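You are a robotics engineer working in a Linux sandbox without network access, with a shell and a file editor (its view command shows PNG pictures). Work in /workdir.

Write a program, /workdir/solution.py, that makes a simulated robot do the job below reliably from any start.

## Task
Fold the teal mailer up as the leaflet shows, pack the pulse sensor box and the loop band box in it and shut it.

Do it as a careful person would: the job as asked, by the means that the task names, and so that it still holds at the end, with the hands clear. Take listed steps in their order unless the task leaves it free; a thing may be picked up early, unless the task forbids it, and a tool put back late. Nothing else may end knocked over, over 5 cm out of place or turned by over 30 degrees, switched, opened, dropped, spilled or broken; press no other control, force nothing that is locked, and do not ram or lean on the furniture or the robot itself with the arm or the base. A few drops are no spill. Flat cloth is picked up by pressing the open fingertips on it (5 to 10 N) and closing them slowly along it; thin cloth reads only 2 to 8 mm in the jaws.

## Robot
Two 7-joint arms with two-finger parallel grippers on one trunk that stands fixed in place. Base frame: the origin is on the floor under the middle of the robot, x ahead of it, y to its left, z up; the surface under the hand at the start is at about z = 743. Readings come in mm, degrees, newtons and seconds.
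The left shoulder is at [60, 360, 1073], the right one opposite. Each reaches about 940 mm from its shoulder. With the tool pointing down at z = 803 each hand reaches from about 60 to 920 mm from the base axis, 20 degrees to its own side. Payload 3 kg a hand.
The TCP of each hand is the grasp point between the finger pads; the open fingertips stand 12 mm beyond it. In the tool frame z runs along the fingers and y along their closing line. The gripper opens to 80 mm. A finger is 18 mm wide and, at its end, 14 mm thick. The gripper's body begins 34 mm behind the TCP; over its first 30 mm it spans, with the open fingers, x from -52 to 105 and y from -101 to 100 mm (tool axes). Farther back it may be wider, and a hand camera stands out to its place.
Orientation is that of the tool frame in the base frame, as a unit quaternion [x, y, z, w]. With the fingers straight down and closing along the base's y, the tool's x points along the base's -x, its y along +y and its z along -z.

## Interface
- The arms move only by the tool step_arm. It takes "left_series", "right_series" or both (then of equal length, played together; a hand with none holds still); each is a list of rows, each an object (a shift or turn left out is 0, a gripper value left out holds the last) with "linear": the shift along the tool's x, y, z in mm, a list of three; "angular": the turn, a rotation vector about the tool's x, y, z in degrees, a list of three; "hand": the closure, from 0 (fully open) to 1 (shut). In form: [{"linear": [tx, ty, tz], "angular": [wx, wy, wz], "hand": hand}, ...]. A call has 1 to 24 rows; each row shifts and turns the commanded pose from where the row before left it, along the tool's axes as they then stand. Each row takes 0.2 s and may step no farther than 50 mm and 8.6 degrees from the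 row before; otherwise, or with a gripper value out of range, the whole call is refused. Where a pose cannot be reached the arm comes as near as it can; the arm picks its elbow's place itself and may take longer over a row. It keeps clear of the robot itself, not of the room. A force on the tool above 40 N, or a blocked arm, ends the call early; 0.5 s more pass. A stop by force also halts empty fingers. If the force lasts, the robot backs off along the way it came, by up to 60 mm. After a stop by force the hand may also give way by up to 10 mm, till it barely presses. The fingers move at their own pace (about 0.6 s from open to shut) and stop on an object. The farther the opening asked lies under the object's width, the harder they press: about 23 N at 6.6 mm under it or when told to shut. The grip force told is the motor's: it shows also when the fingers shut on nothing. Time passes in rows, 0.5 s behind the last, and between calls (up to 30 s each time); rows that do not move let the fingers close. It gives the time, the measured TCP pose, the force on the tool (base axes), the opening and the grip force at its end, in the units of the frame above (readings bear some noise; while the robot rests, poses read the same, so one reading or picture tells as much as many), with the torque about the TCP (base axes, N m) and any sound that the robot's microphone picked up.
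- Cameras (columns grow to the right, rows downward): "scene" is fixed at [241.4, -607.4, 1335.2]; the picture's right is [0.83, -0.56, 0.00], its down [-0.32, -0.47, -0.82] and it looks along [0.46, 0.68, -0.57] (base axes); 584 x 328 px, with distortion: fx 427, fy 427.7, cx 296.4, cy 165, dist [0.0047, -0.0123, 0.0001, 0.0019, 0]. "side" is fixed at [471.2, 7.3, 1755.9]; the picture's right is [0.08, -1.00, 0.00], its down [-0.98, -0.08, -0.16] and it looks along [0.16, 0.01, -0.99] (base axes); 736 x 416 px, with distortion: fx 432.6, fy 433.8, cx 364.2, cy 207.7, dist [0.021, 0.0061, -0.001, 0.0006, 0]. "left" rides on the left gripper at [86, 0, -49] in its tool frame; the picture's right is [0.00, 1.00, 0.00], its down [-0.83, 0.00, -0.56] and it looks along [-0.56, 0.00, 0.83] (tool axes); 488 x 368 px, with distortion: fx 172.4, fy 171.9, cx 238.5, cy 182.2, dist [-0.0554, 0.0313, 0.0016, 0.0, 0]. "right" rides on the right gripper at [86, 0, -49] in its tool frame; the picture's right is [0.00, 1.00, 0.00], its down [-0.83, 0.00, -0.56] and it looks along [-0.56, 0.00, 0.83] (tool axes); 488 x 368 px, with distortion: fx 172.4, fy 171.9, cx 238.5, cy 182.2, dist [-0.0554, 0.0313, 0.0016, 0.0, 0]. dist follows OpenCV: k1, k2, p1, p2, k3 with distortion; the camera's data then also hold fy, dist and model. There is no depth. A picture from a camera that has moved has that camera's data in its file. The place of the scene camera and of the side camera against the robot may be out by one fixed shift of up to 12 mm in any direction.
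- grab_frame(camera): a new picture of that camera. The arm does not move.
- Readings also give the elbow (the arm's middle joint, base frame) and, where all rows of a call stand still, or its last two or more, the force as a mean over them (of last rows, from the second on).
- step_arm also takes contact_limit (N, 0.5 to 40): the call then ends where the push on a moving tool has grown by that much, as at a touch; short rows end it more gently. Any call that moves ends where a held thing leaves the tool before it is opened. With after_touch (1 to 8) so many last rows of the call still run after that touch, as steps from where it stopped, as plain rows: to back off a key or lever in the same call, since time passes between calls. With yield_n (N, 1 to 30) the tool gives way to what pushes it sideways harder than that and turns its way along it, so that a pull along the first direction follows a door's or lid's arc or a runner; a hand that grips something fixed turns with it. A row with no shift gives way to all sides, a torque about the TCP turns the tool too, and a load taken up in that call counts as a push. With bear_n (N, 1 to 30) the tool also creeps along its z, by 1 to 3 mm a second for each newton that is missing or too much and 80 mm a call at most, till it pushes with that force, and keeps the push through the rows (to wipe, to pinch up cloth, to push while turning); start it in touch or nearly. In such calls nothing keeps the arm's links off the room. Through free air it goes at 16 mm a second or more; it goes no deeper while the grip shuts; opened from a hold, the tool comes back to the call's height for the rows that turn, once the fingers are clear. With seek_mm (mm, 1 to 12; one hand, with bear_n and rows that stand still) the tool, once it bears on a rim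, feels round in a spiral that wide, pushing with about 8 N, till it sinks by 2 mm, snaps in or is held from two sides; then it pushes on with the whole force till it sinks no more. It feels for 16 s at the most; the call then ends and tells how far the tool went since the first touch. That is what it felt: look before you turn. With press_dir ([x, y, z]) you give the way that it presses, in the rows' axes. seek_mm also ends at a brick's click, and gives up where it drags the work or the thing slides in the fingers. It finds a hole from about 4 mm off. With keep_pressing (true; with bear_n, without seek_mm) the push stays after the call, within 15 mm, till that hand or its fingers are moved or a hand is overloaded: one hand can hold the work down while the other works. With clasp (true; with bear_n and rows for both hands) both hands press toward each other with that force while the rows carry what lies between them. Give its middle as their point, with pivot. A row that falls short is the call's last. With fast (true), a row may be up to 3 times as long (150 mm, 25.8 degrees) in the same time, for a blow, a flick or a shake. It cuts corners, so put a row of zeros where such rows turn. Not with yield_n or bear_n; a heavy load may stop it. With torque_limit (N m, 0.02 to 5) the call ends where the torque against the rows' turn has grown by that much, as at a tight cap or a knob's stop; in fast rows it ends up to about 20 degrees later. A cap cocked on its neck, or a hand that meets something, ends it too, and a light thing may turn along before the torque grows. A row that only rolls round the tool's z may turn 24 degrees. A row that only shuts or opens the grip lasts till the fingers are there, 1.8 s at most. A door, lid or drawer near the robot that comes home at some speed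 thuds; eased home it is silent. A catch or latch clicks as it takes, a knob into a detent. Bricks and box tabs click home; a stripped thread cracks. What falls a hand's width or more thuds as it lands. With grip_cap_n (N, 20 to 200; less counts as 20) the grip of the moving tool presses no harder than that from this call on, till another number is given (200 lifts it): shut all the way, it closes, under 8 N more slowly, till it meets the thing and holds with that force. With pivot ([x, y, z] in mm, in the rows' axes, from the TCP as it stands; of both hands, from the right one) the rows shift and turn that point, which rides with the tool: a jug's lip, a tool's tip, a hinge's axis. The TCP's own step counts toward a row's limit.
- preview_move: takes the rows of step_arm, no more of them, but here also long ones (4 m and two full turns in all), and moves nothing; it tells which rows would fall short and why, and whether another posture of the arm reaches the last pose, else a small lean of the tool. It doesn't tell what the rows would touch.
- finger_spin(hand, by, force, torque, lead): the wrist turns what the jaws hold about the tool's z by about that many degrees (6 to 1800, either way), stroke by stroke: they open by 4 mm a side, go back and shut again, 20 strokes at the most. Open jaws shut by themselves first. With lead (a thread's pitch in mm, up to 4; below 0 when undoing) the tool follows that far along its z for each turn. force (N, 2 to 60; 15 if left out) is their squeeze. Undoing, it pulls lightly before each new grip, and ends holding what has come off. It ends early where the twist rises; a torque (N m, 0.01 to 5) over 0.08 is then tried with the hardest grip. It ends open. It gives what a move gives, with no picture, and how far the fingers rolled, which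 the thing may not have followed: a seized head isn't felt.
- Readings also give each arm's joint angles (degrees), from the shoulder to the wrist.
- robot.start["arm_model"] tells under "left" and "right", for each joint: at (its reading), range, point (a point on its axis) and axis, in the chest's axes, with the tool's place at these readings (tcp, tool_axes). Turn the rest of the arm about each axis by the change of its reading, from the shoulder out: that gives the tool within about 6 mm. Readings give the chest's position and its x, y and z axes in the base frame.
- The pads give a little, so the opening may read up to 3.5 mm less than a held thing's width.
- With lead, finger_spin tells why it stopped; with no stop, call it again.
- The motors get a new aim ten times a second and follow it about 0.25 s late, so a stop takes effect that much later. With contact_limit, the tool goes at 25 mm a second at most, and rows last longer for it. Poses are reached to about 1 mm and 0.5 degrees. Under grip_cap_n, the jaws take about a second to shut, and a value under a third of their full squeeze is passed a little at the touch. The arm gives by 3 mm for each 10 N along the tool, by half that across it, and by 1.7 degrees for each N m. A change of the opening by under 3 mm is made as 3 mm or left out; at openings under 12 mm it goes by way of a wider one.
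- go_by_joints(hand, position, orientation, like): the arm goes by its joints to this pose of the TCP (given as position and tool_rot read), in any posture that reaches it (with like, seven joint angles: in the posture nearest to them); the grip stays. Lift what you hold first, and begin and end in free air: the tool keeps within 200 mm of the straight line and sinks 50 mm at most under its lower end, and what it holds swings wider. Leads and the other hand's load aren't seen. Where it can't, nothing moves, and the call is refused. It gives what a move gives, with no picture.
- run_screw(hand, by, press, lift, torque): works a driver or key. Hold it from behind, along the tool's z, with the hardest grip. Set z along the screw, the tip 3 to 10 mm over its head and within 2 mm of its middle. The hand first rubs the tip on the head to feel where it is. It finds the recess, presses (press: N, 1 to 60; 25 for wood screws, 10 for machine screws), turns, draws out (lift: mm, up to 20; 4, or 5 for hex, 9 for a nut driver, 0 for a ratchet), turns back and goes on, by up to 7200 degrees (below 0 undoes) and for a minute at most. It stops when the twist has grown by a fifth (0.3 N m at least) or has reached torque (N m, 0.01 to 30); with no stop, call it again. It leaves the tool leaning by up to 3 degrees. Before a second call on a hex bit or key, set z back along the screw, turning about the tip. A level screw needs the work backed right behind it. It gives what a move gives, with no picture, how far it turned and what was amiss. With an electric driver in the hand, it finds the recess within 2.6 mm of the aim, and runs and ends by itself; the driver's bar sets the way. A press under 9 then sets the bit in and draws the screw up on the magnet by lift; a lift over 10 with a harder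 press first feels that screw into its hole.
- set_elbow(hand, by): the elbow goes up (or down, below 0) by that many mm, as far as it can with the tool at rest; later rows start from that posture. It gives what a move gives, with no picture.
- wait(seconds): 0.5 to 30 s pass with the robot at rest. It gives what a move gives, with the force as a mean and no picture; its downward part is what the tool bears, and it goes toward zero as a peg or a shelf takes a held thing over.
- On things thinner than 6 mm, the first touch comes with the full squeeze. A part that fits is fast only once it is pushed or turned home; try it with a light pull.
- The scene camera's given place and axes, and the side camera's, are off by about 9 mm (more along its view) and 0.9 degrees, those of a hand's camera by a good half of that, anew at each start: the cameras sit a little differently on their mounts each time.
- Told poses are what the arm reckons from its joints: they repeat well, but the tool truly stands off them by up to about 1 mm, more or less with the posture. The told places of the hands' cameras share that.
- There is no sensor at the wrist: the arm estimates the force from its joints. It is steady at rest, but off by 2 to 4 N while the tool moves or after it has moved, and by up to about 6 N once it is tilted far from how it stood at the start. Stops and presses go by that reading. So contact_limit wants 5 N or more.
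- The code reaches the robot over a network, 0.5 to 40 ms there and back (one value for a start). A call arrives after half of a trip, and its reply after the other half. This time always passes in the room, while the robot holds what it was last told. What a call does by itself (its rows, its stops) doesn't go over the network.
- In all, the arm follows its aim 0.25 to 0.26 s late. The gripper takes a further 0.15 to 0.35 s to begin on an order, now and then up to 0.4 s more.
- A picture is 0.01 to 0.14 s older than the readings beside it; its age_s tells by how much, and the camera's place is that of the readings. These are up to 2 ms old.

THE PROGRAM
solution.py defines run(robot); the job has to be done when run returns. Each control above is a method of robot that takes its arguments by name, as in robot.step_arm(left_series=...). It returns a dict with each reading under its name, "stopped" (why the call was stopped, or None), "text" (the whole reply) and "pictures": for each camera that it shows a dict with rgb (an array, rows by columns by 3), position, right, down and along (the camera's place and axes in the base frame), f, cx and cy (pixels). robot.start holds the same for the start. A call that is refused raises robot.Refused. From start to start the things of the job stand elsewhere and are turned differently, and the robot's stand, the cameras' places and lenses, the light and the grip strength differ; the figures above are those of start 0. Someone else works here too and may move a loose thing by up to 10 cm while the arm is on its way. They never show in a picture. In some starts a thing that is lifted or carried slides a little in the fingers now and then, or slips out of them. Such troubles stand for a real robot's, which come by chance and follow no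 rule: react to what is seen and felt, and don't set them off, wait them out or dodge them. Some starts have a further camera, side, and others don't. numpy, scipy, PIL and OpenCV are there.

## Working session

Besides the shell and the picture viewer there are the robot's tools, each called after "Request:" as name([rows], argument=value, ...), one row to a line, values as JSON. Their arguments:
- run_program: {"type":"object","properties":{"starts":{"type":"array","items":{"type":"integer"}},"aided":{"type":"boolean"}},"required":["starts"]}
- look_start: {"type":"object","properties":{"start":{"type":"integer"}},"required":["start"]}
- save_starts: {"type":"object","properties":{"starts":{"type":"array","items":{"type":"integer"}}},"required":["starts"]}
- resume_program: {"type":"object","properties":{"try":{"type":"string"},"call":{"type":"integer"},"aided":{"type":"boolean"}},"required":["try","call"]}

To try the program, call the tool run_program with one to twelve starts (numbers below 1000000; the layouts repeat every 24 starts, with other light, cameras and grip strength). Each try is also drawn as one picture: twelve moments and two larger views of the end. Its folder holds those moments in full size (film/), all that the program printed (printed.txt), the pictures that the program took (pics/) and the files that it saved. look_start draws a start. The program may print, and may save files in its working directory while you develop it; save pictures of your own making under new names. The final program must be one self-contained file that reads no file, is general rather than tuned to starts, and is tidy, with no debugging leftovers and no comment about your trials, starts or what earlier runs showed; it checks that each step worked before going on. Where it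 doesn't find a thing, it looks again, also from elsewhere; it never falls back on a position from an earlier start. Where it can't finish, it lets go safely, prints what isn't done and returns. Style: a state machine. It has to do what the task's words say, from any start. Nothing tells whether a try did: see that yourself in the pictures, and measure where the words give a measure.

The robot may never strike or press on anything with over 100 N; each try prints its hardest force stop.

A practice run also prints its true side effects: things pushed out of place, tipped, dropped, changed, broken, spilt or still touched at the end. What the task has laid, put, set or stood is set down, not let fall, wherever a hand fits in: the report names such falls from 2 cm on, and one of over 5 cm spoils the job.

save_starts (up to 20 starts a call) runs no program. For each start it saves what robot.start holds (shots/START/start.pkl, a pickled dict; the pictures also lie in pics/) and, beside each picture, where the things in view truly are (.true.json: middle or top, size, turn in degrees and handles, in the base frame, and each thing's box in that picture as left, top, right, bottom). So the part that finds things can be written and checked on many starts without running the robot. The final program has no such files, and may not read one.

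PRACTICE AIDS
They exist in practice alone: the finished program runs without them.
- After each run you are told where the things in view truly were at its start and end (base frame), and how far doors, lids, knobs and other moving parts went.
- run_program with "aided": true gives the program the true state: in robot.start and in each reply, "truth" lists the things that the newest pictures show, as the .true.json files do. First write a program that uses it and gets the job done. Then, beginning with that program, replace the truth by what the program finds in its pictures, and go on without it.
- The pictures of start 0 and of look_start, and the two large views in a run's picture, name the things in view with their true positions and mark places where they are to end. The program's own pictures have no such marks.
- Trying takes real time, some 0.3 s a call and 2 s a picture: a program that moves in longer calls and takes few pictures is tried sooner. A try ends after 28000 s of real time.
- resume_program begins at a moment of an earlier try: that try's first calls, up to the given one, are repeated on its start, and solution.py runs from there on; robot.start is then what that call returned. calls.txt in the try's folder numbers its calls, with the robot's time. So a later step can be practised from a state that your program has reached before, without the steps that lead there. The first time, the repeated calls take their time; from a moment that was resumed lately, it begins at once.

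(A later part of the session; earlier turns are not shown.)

```bash
cd /workdir && sed -n 420,545p dev/job.py; cat dev/dbg.py; cat dev/mk; cat dev/log
```

```text
    def astride(self, u, w, opening, lean=0):
        """The right hand over its side wall, with the inner finger's pad at this place."""
        return self.frame.pose([u, 0, w], tool(-90, lean, 0), pad(1, opening), opening)

    def latch(self, hand):
        """Pinch an inner wall upright and press the wall down with the palm, till its tabs click into their slots."""
        def move(speed, *poses):
            self.go(self.each([self.astride(*pose) for pose in poses], [hand]), speed, turn=15)
        clicks = self.arms.clicks
        move(12, (58, 55, 46, 10), (63, 36, 38, 3), (72, 22, 28), (77, 21, 23), (83, 22, 17), (90, 23, 10), (95, 23, 0))
        for depth in (9, 6, 5):
            self.arms.grip(hand, 0)
            self.arms.wait(1)
            self.say('pinch')
            self.arms.grip(hand, 7)
            move(8, (91.5, depth, 7))
            self.say(f"pressed {self.arms.reply[hand + '_force'][2]}")
            move(25, (91.5, 20, 7))
            if self.arms.clicks > clicks:
                self.latched.add(hand)
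                break
        self.arms.grip(hand, 40)
        move(8, (75, 11, 40))
        self.say('seated')
        self.go(self.each([self.astride(75, 30, 40), self.frame.pose([95, -25, 100], tool(-90))], [hand]))
        self.stand_by([hand])

    # Packing and shutting

    def pack(self):
        self.look()
        for name, hand in zip(BOXES, HANDS):
            if name in self.packed:
                continue
            self.pick_box(hand, name)
            self.fly(self.each([self.frame.pose(place, tool(-90)) for place in
                                ((235, -25, 38), (225, -25, 85), (35, -25, 85), (35, -5, 80))], [hand]))
            self.view(hand)
            self.go(self.each(self.frame.pose([35, -3, 19.5], tool(-90)), [hand]), speed=60)
            self.say('down')
            self.arms.grip(hand, BOXES[name][1] + 8)
            self.go(self.each(self.frame.pose([35, -15, 85], tool(-90)), [hand]))
            self.packed.add(name)
            return 'pack'
        return 'fold_wings'

    def fold_wings(self):
        """Sweep a wing of the lid forward and pinch it against the lid, so that it stays square."""
        def sweep(angle, r=43):
            place = place_on('right lid wing', {**self.angles, 'right lid wing': angle}, (WING_U + r, 170, 0))
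            return self.frame.pose(place, tool(180, 80, 0), nail(-1, 40), 40)

        def pinch(u, gap, opening):
            return self.frame.pose(place_on('lid', self.angles, (u, 170, -gap)), tool(180, 80, 0), pad(1, opening), opening)

        self.look('left lid wing', 'right lid wing')
        worker = [hand for hand in HANDS if self.angles[hand + ' lid wing'] < 91][:1]
        if not worker:
            return 'shut_lid'
        helper = OTHER[worker[0]]
        self.hold_side(helper)
        self.fly(self.each([sweep(-8, 90), sweep(-12)], worker))
        self.go(self.each([sweep(a) for a in between(0, 90, 6)] + [pinch(57, 9, 40)], worker), speed=30)
        self.say('in')
        self.go(self.each([pinch(57, 4, 25), pinch(57, 0, 9)], worker), speed=5)
        self.say('pinched')
        self.arms.wait(SET_TIME)
        self.go(self.each([pinch(57, 5, 40), pinch(57, 8, WIDE)], worker), speed=20)
        self.go(self.each(pinch(170, 8, WIDE), worker))
        self.arms.grip(helper, 40)
        self.rise(100)
        return 'fold_wings'

    def shut_lid(self):
        """Bend the tuck flap, lead it in behind the front wall and press the lid home."""
        def hold(w):
            return self.frame.pose([94, 0, w], tool(180, 65, 0), HEEL, 64)

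        def folded(tilt, tuck=0):
            return {**self.angles, 'lid': tilt + 90 - self.angles['back wall'], 'tuck flap': tuck}

        def on_tuck(tilt, tuck, reach, opening, shift=(0, 0, 0)):
            place = place_on('tuck flap', folded(tilt, tuck), (-10, TUCK_V + reach, 0)) + shift
            return self.frame.pose(place, tool(0, max(0, tilt - 43), -90), pad(1, opening), opening)

        def on_edge(more_tilt, more_tuck, press):
            return on_tuck(tilt + more_tilt, tuck + more_tuck, END_V - TUCK_V, 64, (0, 6, -press))

        def on_lid(tilt):
            return self.frame.pose(place_on('lid', folded(tilt), (-10, TUCK_V - 35, 0)), tool(0), pad(-1, 60), 60)

        self.look('lid')
        tilt, tuck = self.angles['lid'] + self.angles['back wall'] - 90, self.angles['tuck flap']
        if tilt > 86 and tuck > 75:
            return 'done'
        self.fly(self.each([hold(85), hold(69)], ['left']))
        self.go(self.each(hold(60), ['left']), speed=8)
        self.stand_by(['right'])
        self.rise(270, ['right'])
        self.fly({'right': on_edge(0, 0, -20)})
        self.go({'right': on_edge(0, 0, 3)}, speed=15)
        self.go({'right': [on_edge(8, 4, 4), on_edge(3, 35, 7)]}, speed=12)
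        self.say('edge')
        self.go({'right': [on_edge(2, 55, 3), on_edge(2, 72, 1), on_edge(3, 88, 1), on_tuck(tilt + 5, 106, 48, 64)]}, speed=15)
        self.arms.grip('right', 46)
        self.say('corner')
        self.go({'right': [on_tuck(a, 109, reach, 46) for a, reach in
                           ((18, 41), (33, 37), (43, 36), (54, 36), (63, 36), (70, 36))]}, speed=30)
        self.say('in')
        self.go({'right': [on_lid(a) for a in (73, 80, 86, 95)]}, speed=15, turn=15)
        self.say('down')
        self.arms.wait(5)
        self.rise(110)
        return 'shut_lid'


def run(robot):
    job, state = Job(robot), 'survey'
    while state != 'done':
        state = getattr(job, state)()
import pickle, base64, builtins, traceback, re
np.set_printoptions(suppress=True,linewidth=200)
_log=open('log.txt','w')
def print(*a): builtins.print(*a,file=_log,flush=True)
class Spy:
    def __init__(s,r): s.r=r; s.start=r.start; s.Refused=r.Refused; s.calls=0; s.T={}; s.seen={}; s.pics=[]; s.note(r.start)
    def note(s,r):
        if 'left_position' in r: s.last=r
        s.clock=s.calls+1; N={t['name'].replace('teal mailer ',''):t for t in r.get('truth') or []}
        if 'teal mailer' in N and not N['teal mailer']['tilt']:
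            m=N['teal mailer']; f=Frame(*m['centre'],m['yaw']); L=dict(N)
            def put(n,a):
                if n not in N: N[n]={'now':a}
            for h in HANDS:
                for c,p,g in ((' front ear','front wall',-1),(' back ear','back wall',1),(' lid wing','lid',1)):
                    if h+c in L and (p!='lid' or 'back wall' in N):
                        a=np.array(L[h+c]['axis'])@f.R*-SIDE[h]; put(p,np.degrees(np.arctan2(g*a[2],a[1]))%360-(N['back wall']['now'] if p=='lid' else 0) if abs(a[2])>.1 or a[1]<0 else 0)
                if h+' wall top' in L: q=f.local(L[h+' wall top']['pivot']); put(h+' outer wall',np.degrees(np.arctan2(q[2],abs(q[0])-SIDE_U)))
        for n in (*BOXES,'teal mailer'):
            if n in N and n in s.T:
                a,b=np.array(s.T[n]['centre']),np.array(N[n]['centre']); near=min(np.linalg.norm(np.array(s.last[h+'_position'])-c) for h in HANDS for c in (a,b))
                if np.linalg.norm(a-b)>(12 if n=='teal mailer' else 8) and near>25: print('  ~',s.calls,n,a,'->',b,'hand',round(near),'last seen',s.seen[n])
        for n,t in N.items(): s.T[n]=t; s.seen[n]=s.clock
    def __getattr__(s,n):
        def f(**k):
            r=getattr(s.r,n)(**k)
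            s.calls+=1
            if n!='preview_move': s.note(r)
            if n=='grab_frame': s.pics.append((s.calls,k['camera'],r['pictures'][k['camera']],{n:{**t,'age':s.clock-(s.seen[n] or 0)} for n,t in s.T.items()},s.state,{a:b for a,b in s.last.items() if a.endswith(('_position','_tool_rot','_width'))}))
            if n in('step_arm','wait'):
                ex=[l for l in r['text'].split('\n') if not l.startswith(('left_','right_','clock','chest')) and 'joints allow' not in l and l.strip()]
                if ex: print('  !',s.calls,' | '.join(ex)[:200])
            return r
        return f
AB={'front wall':'F','back wall':'B','lid':'L','tuck flap':'T'}
for a in HANDS:
    for b,c in (('front ear','f'),('back ear','b'),('outer wall','o'),('wall top','t'),('inner wall','i'),('lid wing','w')): AB[a+' '+b]=a[0]+c
LAG={}; ANG={}
def say(self,tag):
    T=self.robot.T; A=self.arms; out=[f'{self.robot.calls} {tag}']
    for h in HANDS:
        g=A.lag(h)@(self.frame or self.room).R
        if abs(g).max()>.7 and abs(g-LAG.get(h,0)).max()>.8: out.append(h[0]+'lag '+','.join(f'{x:.1f}' for x in g)); LAG[h]=g
        if abs(g).max()<=.7: LAG[h]=0
        if A.reply[h+'_grip_force']>1.5 and A.opening(h)>.2: out.append(f"{h[0]}grip {A.opening(h)}/{A.reply[h+'_grip_force']:.0f}N")
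    if 'teal mailer' in T:
        m=T['teal mailer']; d=(self.frame or self.room).local(m['centre']); dy=wrap(m['yaw']-(self.frame or self.room).yaw)
        if abs(d[:2]).max()>1.2 or abs(dy)>.9 or m['tilt']: out.append(f"| moved {d[0]:.0f},{d[1]:.0f},{d[2]-2:.0f} y{dy:.0f} t{m['tilt']}")
        out.append('| '+' '.join(f"{AB[n]}{T[n]['now']:.0f}"+('' if self.robot.seen[n]==self.robot.clock else '?') for n in AB if n in T and abs(T[n]['now']-(0 if tag[0]=='=' else ANG.get(n,0)))>1.5))
        ANG.update({n:T[n]['now'] for n in AB if n in T and abs(T[n]['now']-ANG.get(n,0))>1.5})
    print(*out)
Job.say=say
def true_look(self,*a,**k):
    m=self.robot.T['teal mailer']
    if self.frame is None: self.room=Frame(0,0,m['foot_top_z'][0]); self.arms.table=self.room.origin[2]
    self.frame=Frame(*m['centre'][:2],self.room.origin[2],m['yaw'])
    self.angles={n:self.robot.T[n]['now'] if n in self.robot.T else 0 for n in AB}
def true_box(self,n): t=self.robot.T[n]; return Frame(*t['centre'][:2],self.room.origin[2],t['yaw'])
if OPT.get('truth','1')=='1': Job.measure=true_look; Job.find_box=true_box
def run(robot):
    spy=Spy(robot); job=Job(spy); state='survey'; count={}
    skip=('robot','arms','go','fly','views','seen_at')
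    if MEM:
        m=pickle.loads(base64.b64decode(MEM)); state=OPT.get('state',m['state']); spy.calls=m['calls']
        for k,v in m['job'].items(): setattr(job,k,Frame(*v[1]) if isinstance(v,tuple) and len(v)==2 and str(v[0])=='F' else v)
        job.arms.aim={h:Pose(*p) for h,p in m['aim'].items()}
        job.arms.table=job.room.origin[2]
        spy.T={**m['T'],**spy.T}; spy.seen={**{n:None for n in m['T']},**spy.seen}
    try:
        while state:
            count[state]=count.get(state,0)+1; spy.state=state
            pickle.dump(dict(state=state,calls=spy.calls,T=spy.T,aim={h:tuple(p) for h,p in job.arms.aim.items()},job={k:('F',(*v.origin,v.yaw)) if isinstance(v,Frame) else v for k,v in vars(job).items() if k not in skip}),open(f'mem_{state}{count[state] if count[state]>1 else ""}.pkl','wb'))
            job.say(f"== {state} t={job.arms.reply['clock']:.0f}"+(f' at {job.frame.origin[:2].round()} {job.frame.yaw:.0f}' if job.frame else ''))
            if state==OPT.get('stop') or count[state]>(8 if state=='arrange' else 4) or not hasattr(job,state): break
            state=getattr(job,state)()
    except Exception as e:
        print(repr(e) if isinstance(e,Trouble) else traceback.format_exc()[-700:]); job.say('ABORT'); print(*[np.round(job.arms.reply[h+'_joint angles']) for h in HANDS])
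    pickle.dump(spy.pics,open('pics.pkl','wb'))
#!/usr/bin/env python3
"""mk [exp.py] [RUN STATE] [stop=STATE] [truth=0]: build solution.py with the dev harness"""
import sys,pickle,base64
a=sys.argv[1:]; opt=dict(x.split('=') for x in a if '=' in x); a=[x for x in a if '=' not in x]
exp=[x for x in a if x.endswith('.py')]; a=[x for x in a if x not in exp]
R=lambda f:open('/workdir/dev/'+f).read()
src=R('core.py')+R('model.py')+R('eyes.py')+R('job.py')
if a!=['final']:
    mem=None
    if a:
        raw=open(f'/workdir/runs/{a[0]}/mem_{a[1]}.pkl','rb').read(); mem=base64.b64encode(raw); print('resume',a[0],'call',pickle.loads(raw)['calls'])
    src+=f'\nMEM={mem!r}\nOPT={opt!r}\n'+R('dbg.py')+''.join(map(R,exp))
compile(src,'s','exec'); open('/workdir/solution.py','w').write(src)
#!/bin/bash
n=$(ls /workdir/runs | tail -1 | cut -c1-3)
for d in /workdir/runs/${n}_*; do echo "# $(basename $d)"; grep -E "${1:-.}" $d/log.txt | tail -${2:-200}; done
```

```bash
cd /workdir && dev/mk
```

```text
(no output)
```

Request:
run_program(starts=[0,6], aided=true)

```text
start 0: the program ran to its end; ended at 792 s after 330 calls; force stops 0; side effects: none; picture: runs/063_start0/film.png
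truly, at the start (base frame, mm): teal mailer middle [568.0, 10.0, 745.0], turned -70.0 degrees; pulse sensor box middle [747.0, 370.0, 752.0], turned -172.0 degrees; teal mailer inside top [572.0, 12.0, 746.0], turned -70.0 degrees; loop band box middle [621.0, -292.0, 752.0], turned -76.0 degrees; teal mailer right front ear middle [527.0, -131.0, 745.0], turned to -0.0 degrees (shut 90.0, open 0.0); teal mailer right outer wall middle [611.0, -111.0, 745.0], turned to -0.0 degrees (shut 90.0, open 0.0); teal mailer right wall top middle [622.0, -143.0, 745.0], turned to 0.0 degrees (shut 90.0, open 0.0); teal mailer left inner wall middle [502.0, 195.0, 745.0], turned to 0.0 degrees (shut 90.0, open 0.0); teal mailer right inner wall middle [633.0, -174.0, 745.0], turned to 0.0 degrees (shut 90.0, open 0.0); teal mailer front wall middle [486.0, -18.0, 745.0], turned to 0.0 degrees (shut 90.0, open 0.0); teal mailer left wall top middle [514.0, 164.0, 745.0], turned to 0.0 degrees (shut 90.0, open 0.0); teal mailer left outer wall middle [525.0, 132.0, 745.0], turned to -0.0 degrees (shut 90.0, open 0.0); teal mailer left front ear middle [447.0, 95.0, 745.0], turned to -0.0 degrees (shut 90.0, open 0.0); teal mailer right back ear middle [689.0, -74.0, 745.0], turned to 0.0 degrees (shut 90.0, open 0.0); teal mailer left back ear middle [609.0, 152.0, 745.0], turned to 0.0 degrees (shut 90.0, open 0.0); teal mailer back wall middle [650.0, 40.0, 745.0], turned to -0.0 degrees (shut 90.0, open 0.0)
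truly, at the end (base frame, mm): teal mailer middle [530.0, -66.0, 745.0], turned -91.0 degrees; pulse sensor box middle [536.0, -31.0, 755.0], turned 179.0 degrees; teal mailer inside top [534.0, -66.0, 746.0], turned -91.0 degrees; loop band box middle [535.0, -102.0, 755.0], turned -1.0 degrees; teal mailer right wall top middle [528.0, -162.0, 806.0], turned to 87.4 degrees (shut 90.0, open 0.0); teal mailer left wall top middle [533.0, 29.0, 806.0], turned to 87.7 degrees (shut 90.0, open 0.0); teal mailer left front ear middle [501.0, 29.0, 774.0], turned to 89.5 degrees (shut 90.0, open 0.0); teal mailer right front ear middle [497.0, -161.0, 774.0], turned to 89.5 degrees (shut 90.0, open 0.0); teal mailer right outer wall middle [528.0, -165.0, 776.0], turned to 89.6 degrees (shut 90.0, open 0.0); teal mailer left outer wall middle [533.0, 32.0, 776.0], turned to 89.5 degrees (shut 90.0, open 0.0); teal mailer right inner wall middle [529.0, -158.0, 776.0], turned to 91.9 degrees (shut 90.0, open 0.0); teal mailer left inner wall middle [532.0, 25.0, 776.0], turned to 91.6 degrees (shut 90.0, open 0.0); teal mailer left lid wing middle [533.0, 16.0, 782.0], turned to 100.8 degrees (shut 90.0, open 0.0); teal mailer right lid wing middle [530.0, -148.0, 782.0], turned to 102.6 degrees (shut 90.0, open 0.0); teal mailer right back ear middle [559.0, -162.0, 774.0], turned to 89.5 degrees (shut 90.0, open 0.0); teal mailer left back ear middle [564.0, 28.0, 774.0], turned to 89.5 degrees (shut 90.0, open 0.0)
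truly, parts that move: teal mailer right front ear turns from 90 (shut) to 0 (open) degrees: -0 at the start, -43.7 to 142.9 on the way, 89.5 at the end; teal mailer right outer wall turns from 90 (shut) to 0 (open) degrees: -0 at the start, -2.1 to 90.4 on the way, 89.6 at the end; teal mailer right wall top turns from 90 (shut) to 0 (open) degrees: 0 at the start, -0.2 to 89.2 on the way, 87.4 at the end; teal mailer left inner wall turns from 90 (shut) to 0 (open) degrees: 0 at the start, 0 to 106 on the way, 91.6 at the end; teal mailer right inner wall turns from 90 (shut) to 0 (open) degrees: 0 at the start, 0 to 108.6 on the way, 91.9 at the end; teal mailer front wall turns from 90 (shut) to 0 (open) degrees: 0 at the start, -4.1 to 152.1 on the way, 89.3 at the end; teal mailer left wall top turns from 90 (shut) to 0 (open) degrees: 0 at the start, -0.2 to 90.6 on the way, 87.7 at the end; teal mailer left outer wall turns from 90 (shut) to 0 (open) degrees: -0 at the start, -2.1 to 90.4 on the way, 89.5 at the end

start 6: the program ran to its end; ended at 782 s after 345 calls; force stops 0; side effects: none; picture: runs/063_start6/film.png
truly, at the start (base frame, mm): teal mailer middle [609.0, -23.0, 743.0], turned -121.0 degrees; pulse sensor box middle [713.0, 236.0, 750.0], turned -155.0 degrees; teal mailer inside top [612.0, -25.0, 744.0], turned -121.0 degrees; loop band box middle [668.0, -309.0, 750.0], turned 39.0 degrees; teal mailer right inner wall middle [507.0, -191.0, 743.0], turned to 0.0 degrees (shut 90.0, open 0.0); teal mailer left front ear middle [598.0, 124.0, 743.0], turned to -0.0 degrees (shut 90.0, open 0.0); teal mailer right wall top middle [524.0, -162.0, 743.0], turned to 0.0 degrees (shut 90.0, open 0.0); teal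 mailer right outer wall middle [542.0, -133.0, 743.0], turned to -0.0 degrees (shut 90.0, open 0.0); teal mailer right back ear middle [619.0, -170.0, 743.0], turned to 0.0 degrees (shut 90.0, open 0.0); teal mailer front wall middle [534.0, 22.0, 743.0], turned to 0.0 degrees (shut 90.0, open 0.0); teal mailer right front ear middle [473.0, -81.0, 743.0], turned to -0.0 degrees (shut 90.0, open 0.0); teal mailer left outer wall middle [676.0, 87.0, 743.0], turned to -0.0 degrees (shut 90.0, open 0.0); teal mailer left wall top middle [693.0, 116.0, 743.0], turned to 0.0 degrees (shut 90.0, open 0.0); teal mailer right lid wing middle [700.0, -206.0, 743.0], turned to 0.0 degrees (shut 90.0, open 0.0); teal mailer left inner wall middle [710.0, 145.0, 743.0], turned to 0.0 degrees (shut 90.0, open 0.0); teal mailer back wall middle [683.0, -68.0, 743.0], turned to -0.0 degrees (shut 90.0, open 0.0)
truly, at the end (base frame, mm): teal mailer middle [541.0, -68.0, 743.0], turned -92.0 degrees; pulse sensor box middle [548.0, -34.0, 753.0], turned 178.0 degrees; teal mailer inside top [545.0, -68.0, 744.0], turned -92.0 degrees; loop band box middle [545.0, -104.0, 753.0], turned -2.0 degrees; teal mailer right wall top middle [538.0, -163.0, 804.0], turned to 87.7 degrees (shut 90.0, open 0.0); teal mailer left wall top middle [544.0, 27.0, 804.0], turned to 87.7 degrees (shut 90.0, open 0.0); teal mailer right front ear middle [506.0, -162.0, 772.0], turned to 89.5 degrees (shut 90.0, open 0.0); teal mailer left front ear middle [512.0, 28.0, 772.0], turned to 89.5 degrees (shut 90.0, open 0.0); teal mailer right outer wall middle [538.0, -167.0, 774.0], turned to 89.5 degrees (shut 90.0, open 0.0); teal mailer left outer wall middle [544.0, 30.0, 774.0], turned to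 89.5 degrees (shut 90.0, open 0.0); teal mailer right inner wall middle [538.0, -160.0, 774.0], turned to 91.7 degrees (shut 90.0, open 0.0); teal mailer left inner wall middle [544.0, 23.0, 774.0], turned to 91.6 degrees (shut 90.0, open 0.0); teal mailer right lid wing middle [540.0, -150.0, 780.0], turned to 103.3 degrees (shut 90.0, open 0.0); teal mailer left lid wing middle [544.0, 14.0, 780.0], turned to 103.1 degrees (shut 90.0, open 0.0); teal mailer right back ear middle [569.0, -164.0, 772.0], turned to 89.5 degrees (shut 90.0, open 0.0); teal mailer left back ear middle [575.0, 26.0, 772.0], turned to 89.5 degrees (shut 90.0, open 0.0)
truly, parts that move: teal mailer right inner wall turns from 90 (shut) to 0 (open) degrees: 0 at the start, 0 to 109 on the way, 91.7 at the end; teal mailer left front ear turns from 90 (shut) to 0 (open) degrees: -0 at the start, -44 to 143.9 on the way, 89.5 at the end; teal mailer right wall top turns from 90 (shut) to 0 (open) degrees: 0 at the start, -0.1 to 89.8 on the way, 87.7 at the end; teal mailer right outer wall turns from 90 (shut) to 0 (open) degrees: -0 at the start, -2.1 to 90.4 on the way, 89.5 at the end; teal mailer right back ear turns from 90 (shut) to 0 (open) degrees: 0 at the start, -43.8 to 140.6 on the way, 89.5 at the end; teal mailer front wall turns from 90 (shut) to 0 (open) degrees: 0 at the start, -3.3 to 152.2 on the way, 89.3 at the end; teal mailer right front ear turns from 90 (shut) to 0 (open) degrees: -0 at the start, -44 to 144.5 on the way, 89.5 at the end; teal mailer left outer wall turns from 90 (shut) to 0 (open) degrees: -0 at the start, -2.1 to 90.4 on the way, 89.5 at the end
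```

```bash
cd /workdir && cat runs/063_start0/log.txt
```

```text
0 == survey t=0 | moved 568,10,3 y-70 t0 | 
8 == clear_space t=7 at [568.  10.] -70 llag 0.0,0.5,1.3 rlag -0.8,-0.0,0.1 | 
23 == clear_space t=26 at [568.  10.] -70 | 
23 == arrange t=26 at [568.  10.] -70 | 
  ~ 32 teal mailer [568.  10. 745.] -> [564. -68. 745.] hand 108 last seen 32
  ~ 33 teal mailer [564. -68. 745.] -> [535. -66. 745.] hand 187 last seen 33
34 == arrange t=46 at [568.  10.] -70 llag -0.6,-0.1,-1.7 rlag -0.5,-0.3,-1.8 | moved 60,-58,0 y-18 t0 | 
44 == arrange t=61 at [534. -66.] -88 | moved 3,-5,0 y-1 t0 | 
49 == raise_back t=68 at [529. -69.] -89 | 
  ~ 52 teal mailer [529. -69. 745.] -> [525. -69. 769.] hand 118 last seen 52
52 tilted llag -0.0,0.8,2.1 | moved -0,-4,24 y0 t15 | F-4
  ~ 54 teal mailer [525. -68. 769.] -> [528. -68. 756.] hand 117 last seen 54
57 held llag 0.3,0.5,4.9 | moved -1,-2,-0 y0 t0 | F1 B8 L6
58 up | moved -1,-2,-0 y0 t0 | B71 L11
60 == raise_back t=96 at [529. -69.] -89 llag 0.4,0.4,-1.0 rlag -0.2,0.9,-1.2 | moved -1,-3,-0 y0 t0 | B29
65 == raise_front t=103 at [526. -68.] -89 | B29
73 turned llag -0.7,2.2,5.1 rgrip 13.6/3N | moved -1,6,-0 y2 t0 | F95 lf-5
75 == raise_front t=131 at [526. -68.] -89 llag -1.5,0.0,-0.4 | moved -1,6,-0 y2 t0 | F46 B28
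80 == crease_front t=140 at [532. -67.] -87 llag 0.5,-0.3,0.9 | F46 B28
89 held llag -0.2,2.3,6.3 rlag -0.6,1.2,5.9 | moved -1,5,0 y1 t0 | F152 lf-44 rf-44
91 == crease_front t=194 at [532. -67.] -87 llag -0.1,0.6,-0.7 rlag 0.4,-0.0,0.8 | moved -2,4,0 y1 t0 | F91 B28 lf-23 rf-23
96 == crease_back t=202 at [536. -65.] -86 | F91 B28 lf-23 rf-23
103 slid llag 1.1,0.9,6.4 rlag 0.4,1.3,0.8 | moved 0,0,0 y-1 t0 | B133
107 held rlag 0.2,4.1,7.2 | moved -0,-1,0 y-1 t0 | B151 L-1 lb-41 rb-41
110 == crease_back t=268 at [536. -65.] -86 rlag 0.9,3.9,1.3 | moved -0,-1,0 y-1 t0 | F91 B90 lf-23 lb-21 rf-23? rb-21
115 == bend_ears t=275 at [535. -65.] -87 | F91 B91 lf-23 lb-21 rf-23 rb-21
121 free rlag -0.7,1.6,4.5 | moved 0,2,0 y-1 t0 | F87 B86 lf39
124 free | moved 0,2,0 y0 t0 | F85 lb39
126 == bend_ears t=298 at [535. -65.] -87 llag 0.1,0.9,0.0 rlag 0.3,0.8,-0.5 | F85 B87 lf38 lb39 rf-23 rb-21?
137 free llag 0.9,1.0,4.8 | rf38
140 free | rb38
142 == bend_ears t=329 at [536. -66.] -87 llag 0.3,0.2,-1.0 | F85 B87 lf38 lb39? rf38 rb38
147 == crease_ears t=336 at [537. -66.] -87 | F85 B87 lf38 lb39 rf38 rb38
152 pushed rlag 1.1,0.8,4.6 | moved 1,1,2 y0 t1 | F87 B88 lf144 lb142 lo-2
154 back llag -1.0,0.7,0.0 | F81 B81 lf86 lb84 lo0
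160 == crease_ears t=391 at [537. -66.] -87 | F91 B91 lf86 lb84 rf38 rb38
170 pushed llag -1.3,0.1,4.9 rlag 1.1,0.1,-0.5 | moved -1,0,2 y0 t1 | F89 B88 rf143 rb143 ro-2
172 back rlag 0.4,0.1,0.7 | F82 B80 rf84 rb85 ro0
178 == crease_ears t=453 at [538. -67.] -87 llag -0.2,-1.0,-1.0 rlag -1.0,-0.8,-0.6 | F92 B91 lf86 lb84 rf84 rb85
183 == raise_sides t=460 at [538. -66.] -87 | F92 B91 lf86 lb84 rf84 rb85
  ~ 188 teal mailer [536. -67. 745.] -> [448. -66. 745.] hand 208 last seen 188
190 == raise_sides t=473 at [538. -66.] -87 llag 0.5,-1.4,-0.1 | moved -5,-90,0 y-4 t0 | F91 B85 lf86 lb84 rf84 rb85
199 squeezed llag -2.6,-0.5,-0.0 rlag 1.4,0.6,-0.0 | 
  ~ 201 teal mailer [448. -65. 745.] -> [528. -67. 745.] hand 242 last seen 201
201 carried llag -2.4,0.4,1.0 | moved -0,80,-0 y0 t0 | lt8 li8 rt8 ri8
202 raised llag -0.1,0.2,1.6 rlag -0.5,0.3,1.9 | moved -1,80,-0 y0 t0 | F89 lo44 lt42 li14 ro44 rt41 ri14
203 == raise_sides t=504 at [448. -66.] -91 llag -0.3,-0.1,0.8 | moved -1,81,-0 y0 t0 | F89 B85 lf86 lb84 lo18 lt19 li4 rf84 rb85 ro18 rt19 ri4
208 == roll_sides t=510 at [529. -66.] -91 | F89 B85 lf86 lb84 lo18 lt19 li4 rf84 rb85 ro18 rt19 ri4
211 =upright llag 0.1,-0.9,0.2 | moved -2,-1,-0 y1 t0 | F88 B84 lf87 lb86 lo71 lt32 li9 rf87 rb86 ro70 rt32 ri9
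212 level rlag -0.8,0.0,0.3 | moved -2,-0,-0 y1 t0 | lf90 lb90 lo90 lt77 li14 rf90 rb90 ro90 rt78 ri13
217 pinch llag -0.2,-0.5,0.9 rgrip 9.2/23N | F87 lf88 lb88 lo80 lt89 li11 rt72 ri109
  ! 219 heard: click, click
219 pressed 23.7 rlag -1.3,0.8,9.1 rgrip 9.5/7N | B88 rt84 ri97
222 seated rlag -2.2,0.3,6.6 | moved -0,1,-0 y-1 t0 | rt89 ri91
228 pinch lgrip 9.2/23N | lo90 lt74 li106
  ! 230 heard: click, click
230 pressed 23.3 llag 1.2,0.3,9.5 lgrip 9.5/7N | F89 lt84 li96
233 seated llag 1.9,-0.3,7.1 | B89 lf90 lb90 lt89 li91
235 == roll_sides t=567 at [529. -66.] -91 | F89 B89 lf90 lb90 lo90 lt88 li91 rf90 rb90 ro90 rt88 ri91
240 == pack t=572 at [529. -66.] -91 | F89 B89 lf90 lb90 lo90 lt88 li91 rf90 rb90 ro90 rt88 ri91
253 down lgrip 49.0/13N | 
255 == pack t=591 at [529. -66.] -91 | F89 B89 lf90 lb90 lo90 lt88 li91 rf90? rb90? ro89 rt88 ri91
273 down rgrip 46.9/13N | 
275 == pack t=617 at [529. -66.] -91 | F89 B89 lf90? lb90? lo89 lt88 li91 rf90 rb90 ro90 rt88 ri91
280 == fold_wings t=625 at [529. -66.] -91 | F89 B89 lf90 lb90 lo90 lt88 li91 rf90 rb90 ro90 rt88 ri91
285 in llag 0.9,0.1,1.0 rlag -0.1,0.4,6.3 rgrip 9.5/23N | L-2 lw136
286 pinched rgrip 9.5/23N | L-0 lw170
291 == fold_wings t=676 at [529. -66.] -91 llag 1.9,0.3,0.6 rlag 0.5,0.3,-0.7 | F89 B91 lf90? lb90 lo90 lt88 li91 lw101 rf90 rb90 ro90 rt87 ri92
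301 in llag -0.2,0.6,5.9 lgrip 9.5/23N | moved -0,2,-0 y0 t0 | rw133
302 pinched lgrip 9.5/23N rlag 0.1,-1.0,0.4 rgrip 7.8/2N | B91 L2 rw172
307 == fold_wings t=736 at [529. -66.] -91 llag -0.2,-0.1,0.7 rlag -0.6,-0.9,-0.4 | moved -0,2,-0 y0 t0 | F90 B91 lf90 lb90 lo90 lt88 li92 lw101 rf90? rb90 ro90 rt87 ri92 rw103
312 == shut_lid t=743 at [531. -66.] -91 | F89 B91 lf90 lb90 lo90 lt88 li92 lw101 rf90 rb90 ro90 rt87 ri92 rw103
319 edge llag -0.2,0.5,4.7 rlag -0.1,0.7,9.2 rgrip 64.6/2N | L11 T8
321 corner rlag 0.0,0.9,1.8 | L2 T109
322 in rlag 0.1,0.9,2.9 | L68 T113
323 down | L92 T88
325 == shut_lid t=783 at [531. -66.] -91 rlag 0.4,1.3,-0.1 | F89 B91 L92 T88 lf90 lb90 lo90 lt88 li92 lw101 rf90? rb90? ro89 rt87 ri92? rw103
330 == done t=792 at [530. -66.] -91 | F89 B91 L91 T88? lf90 lb90 lo90 lt88 li92 lw101 rf90 rb90 ro90 rt87 ri92 rw103
```

View /workdir/runs/063_start0/film.png

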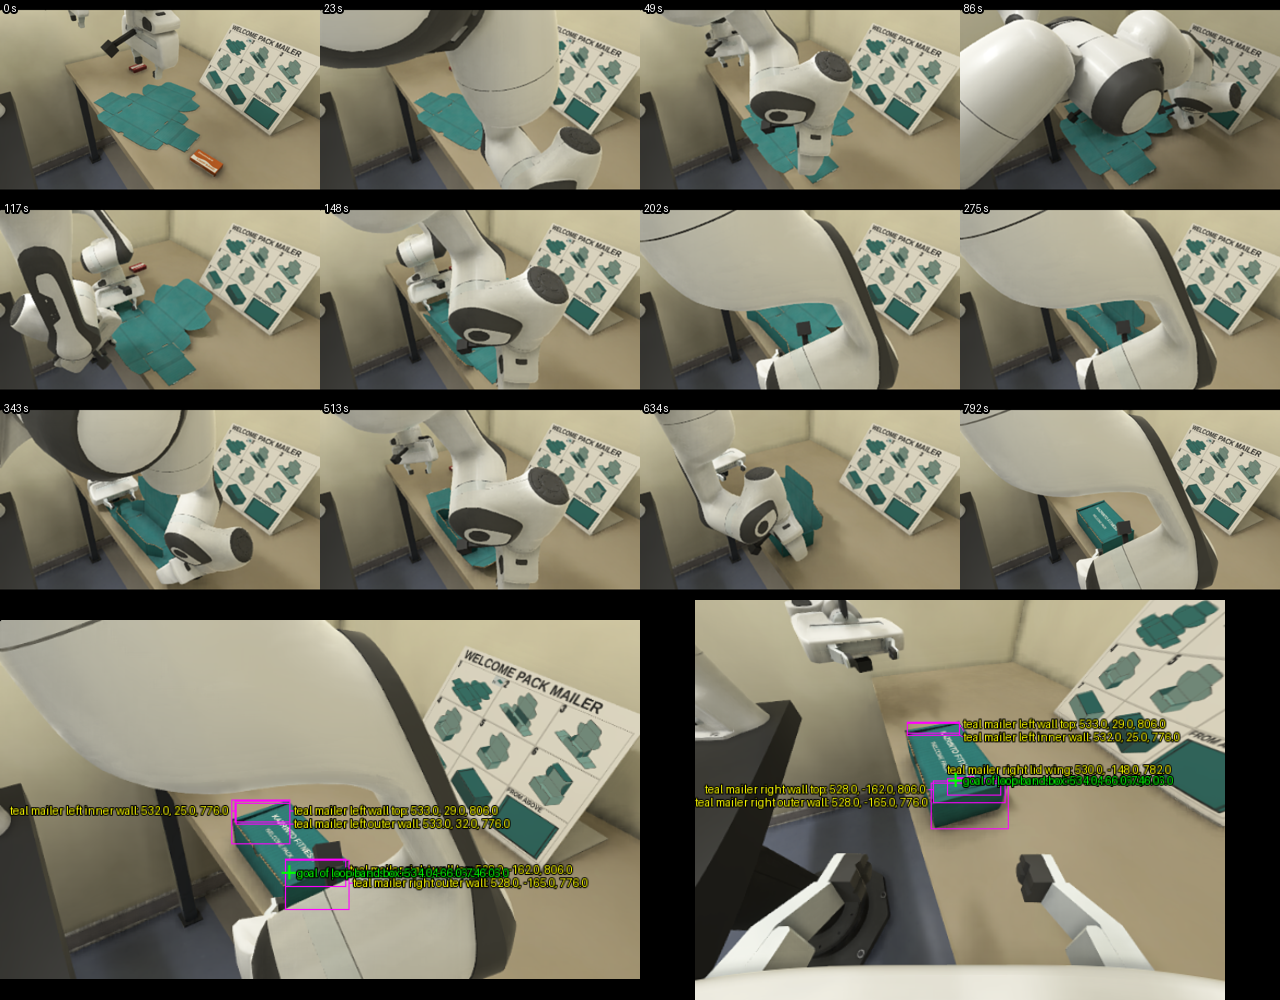

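Request:
run_program(starts=[25,44,28,36], aided=true)

```text
start 25: the program ran to its end; ended at 850 s after 368 calls; force stops 0; side effects: none; picture: runs/064_start25/film.png
truly, at the start (base frame, mm): teal mailer middle [687.0, -41.0, 741.0], turned 126.0 degrees; pulse sensor box middle [689.0, 348.0, 749.0], turned 80.0 degrees; teal mailer inside top [684.0, -43.0, 743.0], turned 126.0 degrees; loop band box middle [747.0, -370.0, 748.0], turned 163.0 degrees; teal mailer tuck flap middle [481.0, -191.0, 741.0], turned to -0.0 degrees (shut 90.0, open 0.0); teal mailer left lid wing middle [611.0, -231.0, 741.0], turned to 0.0 degrees (shut 90.0, open 0.0); teal mailer lid middle [547.0, -142.0, 741.0], turned to -0.0 degrees (shut 90.0, open 0.0); teal mailer back wall middle [616.0, -92.0, 741.0], turned to -0.0 degrees (shut 90.0, open 0.0); teal mailer left back ear middle [688.0, -188.0, 741.0], turned to 0.0 degrees (shut 90.0, open 0.0); teal mailer right lid wing middle [482.0, -54.0, 741.0], turned to 0.0 degrees (shut 90.0, open 0.0); teal mailer right inner wall middle [571.0, 118.0, 741.0], turned to 0.0 degrees (shut 90.0, open 0.0); teal mailer right wall top middle [591.0, 91.0, 741.0], turned to 0.0 degrees (shut 90.0, open 0.0); teal mailer right outer wall middle [611.0, 63.0, 741.0], turned to -0.0 degrees (shut 90.0, open 0.0); teal mailer right back ear middle [547.0, 6.0, 741.0], turned to 0.0 degrees (shut 90.0, open 0.0); teal mailer right front ear middle [685.0, 107.0, 741.0], turned to -0.0 degrees (shut 90.0, open 0.0); teal mailer left outer wall middle [763.0, -145.0, 741.0], turned to -0.0 degrees (shut 90.0, open 0.0)
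truly, at the end (base frame, mm): teal mailer middle [608.0, -56.0, 741.0], turned -93.0 degrees; pulse sensor box middle [615.0, -21.0, 752.0], turned -3.0 degrees; teal mailer inside top [612.0, -56.0, 743.0], turned -93.0 degrees; loop band box middle [612.0, -91.0, 751.0], turned 177.0 degrees; teal mailer right wall top middle [603.0, -151.0, 803.0], turned to 81.5 degrees (shut 90.0, open 0.0); teal mailer left wall top middle [613.0, 39.0, 803.0], turned to 87.1 degrees (shut 90.0, open 0.0); teal mailer right front ear middle [572.0, -149.0, 771.0], turned to 89.5 degrees (shut 90.0, open 0.0); teal mailer left front ear middle [581.0, 41.0, 771.0], turned to 89.5 degrees (shut 90.0, open 0.0); teal mailer right outer wall middle [603.0, -154.0, 772.0], turned to 89.6 degrees (shut 90.0, open 0.0); teal mailer left outer wall middle [613.0, 43.0, 772.0], turned to 89.5 degrees (shut 90.0, open 0.0); teal mailer right inner wall middle [604.0, -147.0, 774.0], turned to 97.8 degrees (shut 90.0, open 0.0); teal mailer right lid wing middle [605.0, -138.0, 778.0], turned to 101.0 degrees (shut 90.0, open 0.0); teal mailer left inner wall middle [613.0, 36.0, 773.0], turned to 92.3 degrees (shut 90.0, open 0.0); teal mailer left lid wing middle [614.0, 27.0, 778.0], turned to 101.2 degrees (shut 90.0, open 0.0); teal mailer right back ear middle [634.0, -152.0, 770.0], turned to 89.5 degrees (shut 90.0, open 0.0); teal mailer left back ear middle [644.0, 38.0, 770.0], turned to 89.5 degrees (shut 90.0, open 0.0)
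truly, parts that move: teal mailer tuck flap turns from 90 (shut) to 0 (open) degrees: -0 at the start, -0 to 110.4 on the way, 88.1 at the end; teal mailer left lid wing turns from 90 (shut) to 0 (open) degrees: 0 at the start, 0 to 168.9 on the way, 101.2 at the end; teal mailer lid turns from 90 (shut) to 0 (open) degrees: -0 at the start, -1.6 to 91.5 on the way, 91.5 at the end; teal mailer back wall turns from 90 (shut) to 0 (open) degrees: -0 at the start, -1.1 to 150.1 on the way, 90.9 at the end; teal mailer left back ear turns from 90 (shut) to 0 (open) degrees: 0 at the start, -36.6 to 140.7 on the way, 89.5 at the end; teal mailer right lid wing turns from 90 (shut) to 0 (open) degrees: 0 at the start, 0 to 169.1 on the way, 101 at the end; teal mailer right inner wall turns from 90 (shut) to 0 (open) degrees: 0 at the start, 0 to 109.3 on the way, 97.8 at the end; teal mailer right wall top turns from 90 (shut) to 0 (open) degrees: 0 at the start, -0.1 to 81.9 on the way, 81.5 at the end

start 44: the program ran to its end; ended at 668 s after 300 calls; force stops 0; side effects: none; picture: runs/064_start44/film.png
truly, at the start (base frame, mm): teal mailer middle [670.0, -267.0, 740.0], turned 49.0 degrees; pulse sensor box middle [869.0, 203.0, 748.0], turned -118.0 degrees; teal mailer inside top [667.0, -264.0, 742.0], turned 49.0 degrees; loop band box middle [705.0, -504.0, 747.0], turned 58.0 degrees
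truly, at the end (base frame, mm): teal mailer middle [576.0, -72.0, 740.0], turned -95.0 degrees; pulse sensor box middle [869.0, 203.0, 748.0], turned -118.0 degrees; teal mailer inside top [580.0, -73.0, 742.0], turned -95.0 degrees; loop band box middle [546.0, -581.0, 747.0], turned 0.0 degrees; teal mailer right wall top middle [568.0, -167.0, 802.0], turned to 84.5 degrees (shut 90.0, open 0.0); teal mailer right lid wing middle [624.0, -186.0, 857.0], turned to 0.0 degrees (shut 90.0, open 0.0); teal mailer right front ear middle [536.0, -165.0, 770.0], turned to 89.5 degrees (shut 90.0, open 0.0); teal mailer right outer wall middle [567.0, -171.0, 771.0], turned to 89.6 degrees (shut 90.0, open 0.0); teal mailer right inner wall middle [568.0, -164.0, 772.0], turned to 94.8 degrees (shut 90.0, open 0.0); teal mailer right back ear middle [599.0, -170.0, 770.0], turned to 89.5 degrees (shut 90.0, open 0.0); teal mailer front wall middle [519.0, -68.0, 770.0], turned to 89.2 degrees (shut 90.0, open 0.0); teal mailer left lid wing middle [642.0, 32.0, 857.0], turned to 0.0 degrees (shut 90.0, open 0.0); teal mailer tuck flap middle [633.0, -77.0, 938.0], turned to 1.0 degrees (shut 90.0, open 0.0); teal mailer lid middle [633.0, -77.0, 856.0], turned to 0.2 degrees (shut 90.0, open 0.0); teal mailer back wall middle [632.0, -77.0, 771.0], turned to 89.2 degrees (shut 90.0, open 0.0); teal mailer left back ear middle [615.0, 20.0, 770.0], turned to 89.5 degrees (shut 90.0, open 0.0)
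truly, parts that move: teal mailer right outer wall turns from 90 (shut) to 0 (open) degrees: -0 at the start, -2.1 to 90.3 on the way, 89.6 at the end; teal mailer right back ear turns from 90 (shut) to 0 (open) degrees: 0 at the start, -42.3 to 140.3 on the way, 89.5 at the end; teal mailer right wall top turns from 90 (shut) to 0 (open) degrees: 0 at the start, -0.1 to 85 on the way, 84.5 at the end; teal mailer back wall turns from 90 (shut) to 0 (open) degrees: -0 at the start, -1.5 to 151.4 on the way, 89.2 at the end; teal mailer right front ear turns from 90 (shut) to 0 (open) degrees: -0 at the start, -39.1 to 141.1 on the way, 89.5 at the end; teal mailer right inner wall turns from 90 (shut) to 0 (open) degrees: 0 at the start, 0 to 111.8 on the way, 94.8 at the end; teal mailer front wall turns from 90 (shut) to 0 (open) degrees: 0 at the start, -4.7 to 150.9 on the way, 89.2 at the end; teal mailer right lid wing turns from 90 (shut) to 0 (open) degrees: 0 at the start, 0 to 0 on the way, 0 at the end

start 28: the program ran to its end; ended at 321 s after 149 calls; force stops 1, the hardest at 40 N; side effects: member box left back ear is still touched; member box front is still touched; member box back is still touched; picture: runs/064_start28/film.png
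truly, at the start (base frame, mm): teal mailer middle [632.0, 12.0, 749.0], turned -169.0 degrees; pulse sensor box middle [602.0, 292.0, 757.0], turned 21.0 degrees; teal mailer inside top [633.0, 8.0, 751.0], turned -169.0 degrees; loop band box middle [477.0, -303.0, 756.0], turned 57.0 degrees; teal mailer front wall middle [615.0, 97.0, 749.0], turned to 0.0 degrees (shut 90.0, open 0.0); teal mailer left front ear middle [733.0, 120.0, 749.0], turned to -0.0 degrees (shut 90.0, open 0.0); teal mailer right lid wing middle [559.0, -179.0, 749.0], turned to 0.0 degrees (shut 90.0, open 0.0); teal mailer right front ear middle [498.0, 73.0, 749.0], turned to -0.0 degrees (shut 90.0, open 0.0); teal mailer tuck flap middle [682.0, -237.0, 749.0], turned to -0.0 degrees (shut 90.0, open 0.0); teal mailer lid middle [666.0, -157.0, 749.0], turned to -0.0 degrees (shut 90.0, open 0.0); teal mailer right back ear middle [531.0, -95.0, 749.0], turned to 0.0 degrees (shut 90.0, open 0.0); teal mailer back wall middle [649.0, -73.0, 749.0], turned to -0.0 degrees (shut 90.0, open 0.0); teal mailer left outer wall middle [759.0, 37.0, 749.0], turned to -0.0 degrees (shut 90.0, open 0.0); teal mailer right outer wall middle [506.0, -13.0, 749.0], turned to -0.0 degrees (shut 90.0, open 0.0); teal mailer left wall top middle [792.0, 44.0, 749.0], turned to 0.0 degrees (shut 90.0, open 0.0); teal mailer right wall top middle [473.0, -20.0, 749.0], turned to -0.0 degrees (shut 90.0, open 0.0)
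truly, at the end (base frame, mm): teal mailer middle [521.0, -70.0, 749.0], turned -90.0 degrees; pulse sensor box middle [587.0, 363.0, 757.0], turned 0.0 degrees; teal mailer inside top [525.0, -70.0, 751.0], turned -90.0 degrees; loop band box middle [487.0, -471.0, 756.0], turned 1.0 degrees; teal mailer left back ear middle [567.0, 45.0, 780.0], turned to 36.8 degrees (shut 90.0, open 0.0); teal mailer left wall top middle [522.0, 93.0, 749.0], turned to -0.2 degrees (shut 90.0, open 0.0); teal mailer left outer wall middle [522.0, 59.0, 749.0], turned to 0.0 degrees (shut 90.0, open 0.0); teal mailer back wall middle [581.0, -70.0, 780.0], turned to 82.2 degrees (shut 90.0, open 0.0); teal mailer front wall middle [461.0, -69.0, 779.0], turned to 84.4 degrees (shut 90.0, open 0.0); teal mailer left inner wall middle [522.0, 126.0, 749.0], turned to 0.2 degrees (shut 90.0, open 0.0); teal mailer left front ear middle [475.0, 47.0, 780.0], turned to 29.8 degrees (shut 90.0, open 0.0); teal mailer left lid wing middle [593.0, 39.0, 865.0], turned to 0.0 degrees (shut 90.0, open 0.0); teal mailer lid middle [592.0, -70.0, 864.0], turned to 0.6 degrees (shut 90.0, open 0.0); teal mailer right outer wall middle [520.0, -199.0, 749.0], turned to 0.0 degrees (shut 90.0, open 0.0); teal mailer right back ear middle [589.0, -189.0, 777.0], turned to -21.4 degrees (shut 90.0, open 0.0); teal mailer right front ear middle [451.0, -188.0, 778.0], turned to -21.0 degrees (shut 90.0, open 0.0)
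truly, parts that move: teal mailer front wall turns from 90 (shut) to 0 (open) degrees: 0 at the start, -3.3 to 151.4 on the way, 84.4 at the end; teal mailer left front ear turns from 90 (shut) to 0 (open) degrees: -0 at the start, -41.2 to 83.5 on the way, 29.8 at the end; teal mailer right lid wing turns from 90 (shut) to 0 (open) degrees: 0 at the start, 0 to 0 on the way, 0 at the end; teal mailer right front ear turns from 90 (shut) to 0 (open) degrees: -0 at the start, -41.2 to -0 on the way, -21 at the end; teal mailer tuck flap turns from 90 (shut) to 0 (open) degrees: -0 at the start, -0 to 0.5 on the way, 0.5 at the end; teal mailer lid turns from 90 (shut) to 0 (open) degrees: -0 at the start, -1.1 to 10.4 on the way, 0.6 at the end; teal mailer right back ear turns from 90 (shut) to 0 (open) degrees: 0 at the start, -41.6 to 0 on the way, -21.4 at the end; teal mailer back wall turns from 90 (shut) to 0 (open) degrees: -0 at the start, -0.4 to 151.2 on the way, 82.2 at the end

start 36: the program ran to its end; ended at 827 s after 355 calls; force stops 0; side effects: none; picture: runs/064_start36/film.png
truly, at the start (base frame, mm): teal mailer middle [642.0, -112.0, 746.0], turned -10.0 degrees; pulse sensor box middle [695.0, 257.0, 754.0], turned 115.0 degrees; teal mailer inside top [642.0, -108.0, 748.0], turned -10.0 degrees; loop band box middle [662.0, -365.0, 753.0], turned -122.0 degrees; teal mailer left lid wing middle [563.0, 78.0, 746.0], turned to 0.0 degrees (shut 90.0, open 0.0); teal mailer lid middle [671.0, 58.0, 746.0], turned to -0.0 degrees (shut 90.0, open 0.0); teal mailer tuck flap middle [685.0, 139.0, 746.0], turned to -0.0 degrees (shut 90.0, open 0.0); teal mailer front wall middle [627.0, -197.0, 746.0], turned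 to 0.0 degrees (shut 90.0, open 0.0); teal mailer left back ear middle [538.0, -7.0, 746.0], turned to 0.0 degrees (shut 90.0, open 0.0); teal mailer back wall middle [656.0, -26.0, 746.0], turned to -0.0 degrees (shut 90.0, open 0.0); teal mailer left front ear middle [509.0, -176.0, 746.0], turned to -0.0 degrees (shut 90.0, open 0.0); teal mailer right front ear middle [745.0, -216.0, 746.0], turned to -0.0 degrees (shut 90.0, open 0.0); teal mailer right lid wing middle [779.0, 40.0, 746.0], turned to 0.0 degrees (shut 90.0, open 0.0); teal mailer left outer wall middle [515.0, -90.0, 746.0], turned to -0.0 degrees (shut 90.0, open 0.0); teal mailer right back ear middle [774.0, -48.0, 746.0], turned to 0.0 degrees (shut 90.0, open 0.0); teal mailer left wall top middle [481.0, -84.0, 746.0], turned to -0.0 degrees (shut 90.0, open 0.0)
truly, at the end (base frame, mm): teal mailer middle [555.0, -74.0, 746.0], turned -92.0 degrees; teal mailer inside top [559.0, -74.0, 748.0], turned -92.0 degrees; teal mailer right wall top middle [551.0, -169.0, 807.0], turned to 87.6 degrees (shut 90.0, open 0.0); teal mailer left wall top middle [559.0, 21.0, 807.0], turned to 87.8 degrees (shut 90.0, open 0.0); teal mailer right front ear middle [519.0, -168.0, 776.0], turned to 89.5 degrees (shut 90.0, open 0.0); teal mailer left front ear middle [527.0, 22.0, 776.0], turned to 89.5 degrees (shut 90.0, open 0.0); teal mailer right outer wall middle [551.0, -173.0, 777.0], turned to 89.6 degrees (shut 90.0, open 0.0); teal mailer left outer wall middle [559.0, 24.0, 777.0], turned to 89.5 degrees (shut 90.0, open 0.0); teal mailer right inner wall middle [551.0, -166.0, 778.0], turned to 91.8 degrees (shut 90.0, open 0.0); teal mailer left inner wall middle [559.0, 17.0, 777.0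], turned to 91.5 degrees (shut 90.0, open 0.0); teal mailer right lid wing middle [552.0, -157.0, 783.0], turned to 102.1 degrees (shut 90.0, open 0.0); teal mailer left lid wing middle [559.0, 8.0, 783.0], turned to 100.6 degrees (shut 90.0, open 0.0); teal mailer right back ear middle [582.0, -171.0, 775.0], turned to 89.5 degrees (shut 90.0, open 0.0); teal mailer left back ear middle [590.0, 19.0, 775.0], turned to 89.5 degrees (shut 90.0, open 0.0); teal mailer lid middle [555.0, -74.0, 805.0], turned to 91.3 degrees (shut 90.0, open 0.0); teal mailer front wall middle [498.0, -72.0, 776.0], turned to 89.3 degrees (shut 90.0, open 0.0)
truly, parts that move: teal mailer left lid wing turns from 90 (shut) to 0 (open) degrees: 0 at the start, 0 to 168.2 on the way, 100.6 at the end; teal mailer lid turns from 90 (shut) to 0 (open) degrees: -0 at the start, -2.5 to 91.3 on the way, 91.3 at the end; teal mailer tuck flap turns from 90 (shut) to 0 (open) degrees: -0 at the start, -0 to 106.8 on the way, 88.2 at the end; teal mailer front wall turns from 90 (shut) to 0 (open) degrees: 0 at the start, -4.3 to 151.3 on the way, 89.3 at the end; teal mailer left back ear turns from 90 (shut) to 0 (open) degrees: 0 at the start, -45.4 to 142.1 on the way, 89.5 at the end; teal mailer back wall turns from 90 (shut) to 0 (open) degrees: -0 at the start, -1.2 to 152.2 on the way, 91.1 at the end; teal mailer left front ear turns from 90 (shut) to 0 (open) degrees: -0 at the start, -40.7 to 141.4 on the way, 89.5 at the end; teal mailer right front ear turns from 90 (shut) to 0 (open) degrees: -0 at the start, -40.7 to 142.8 on the way, 89.5 at the end
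```

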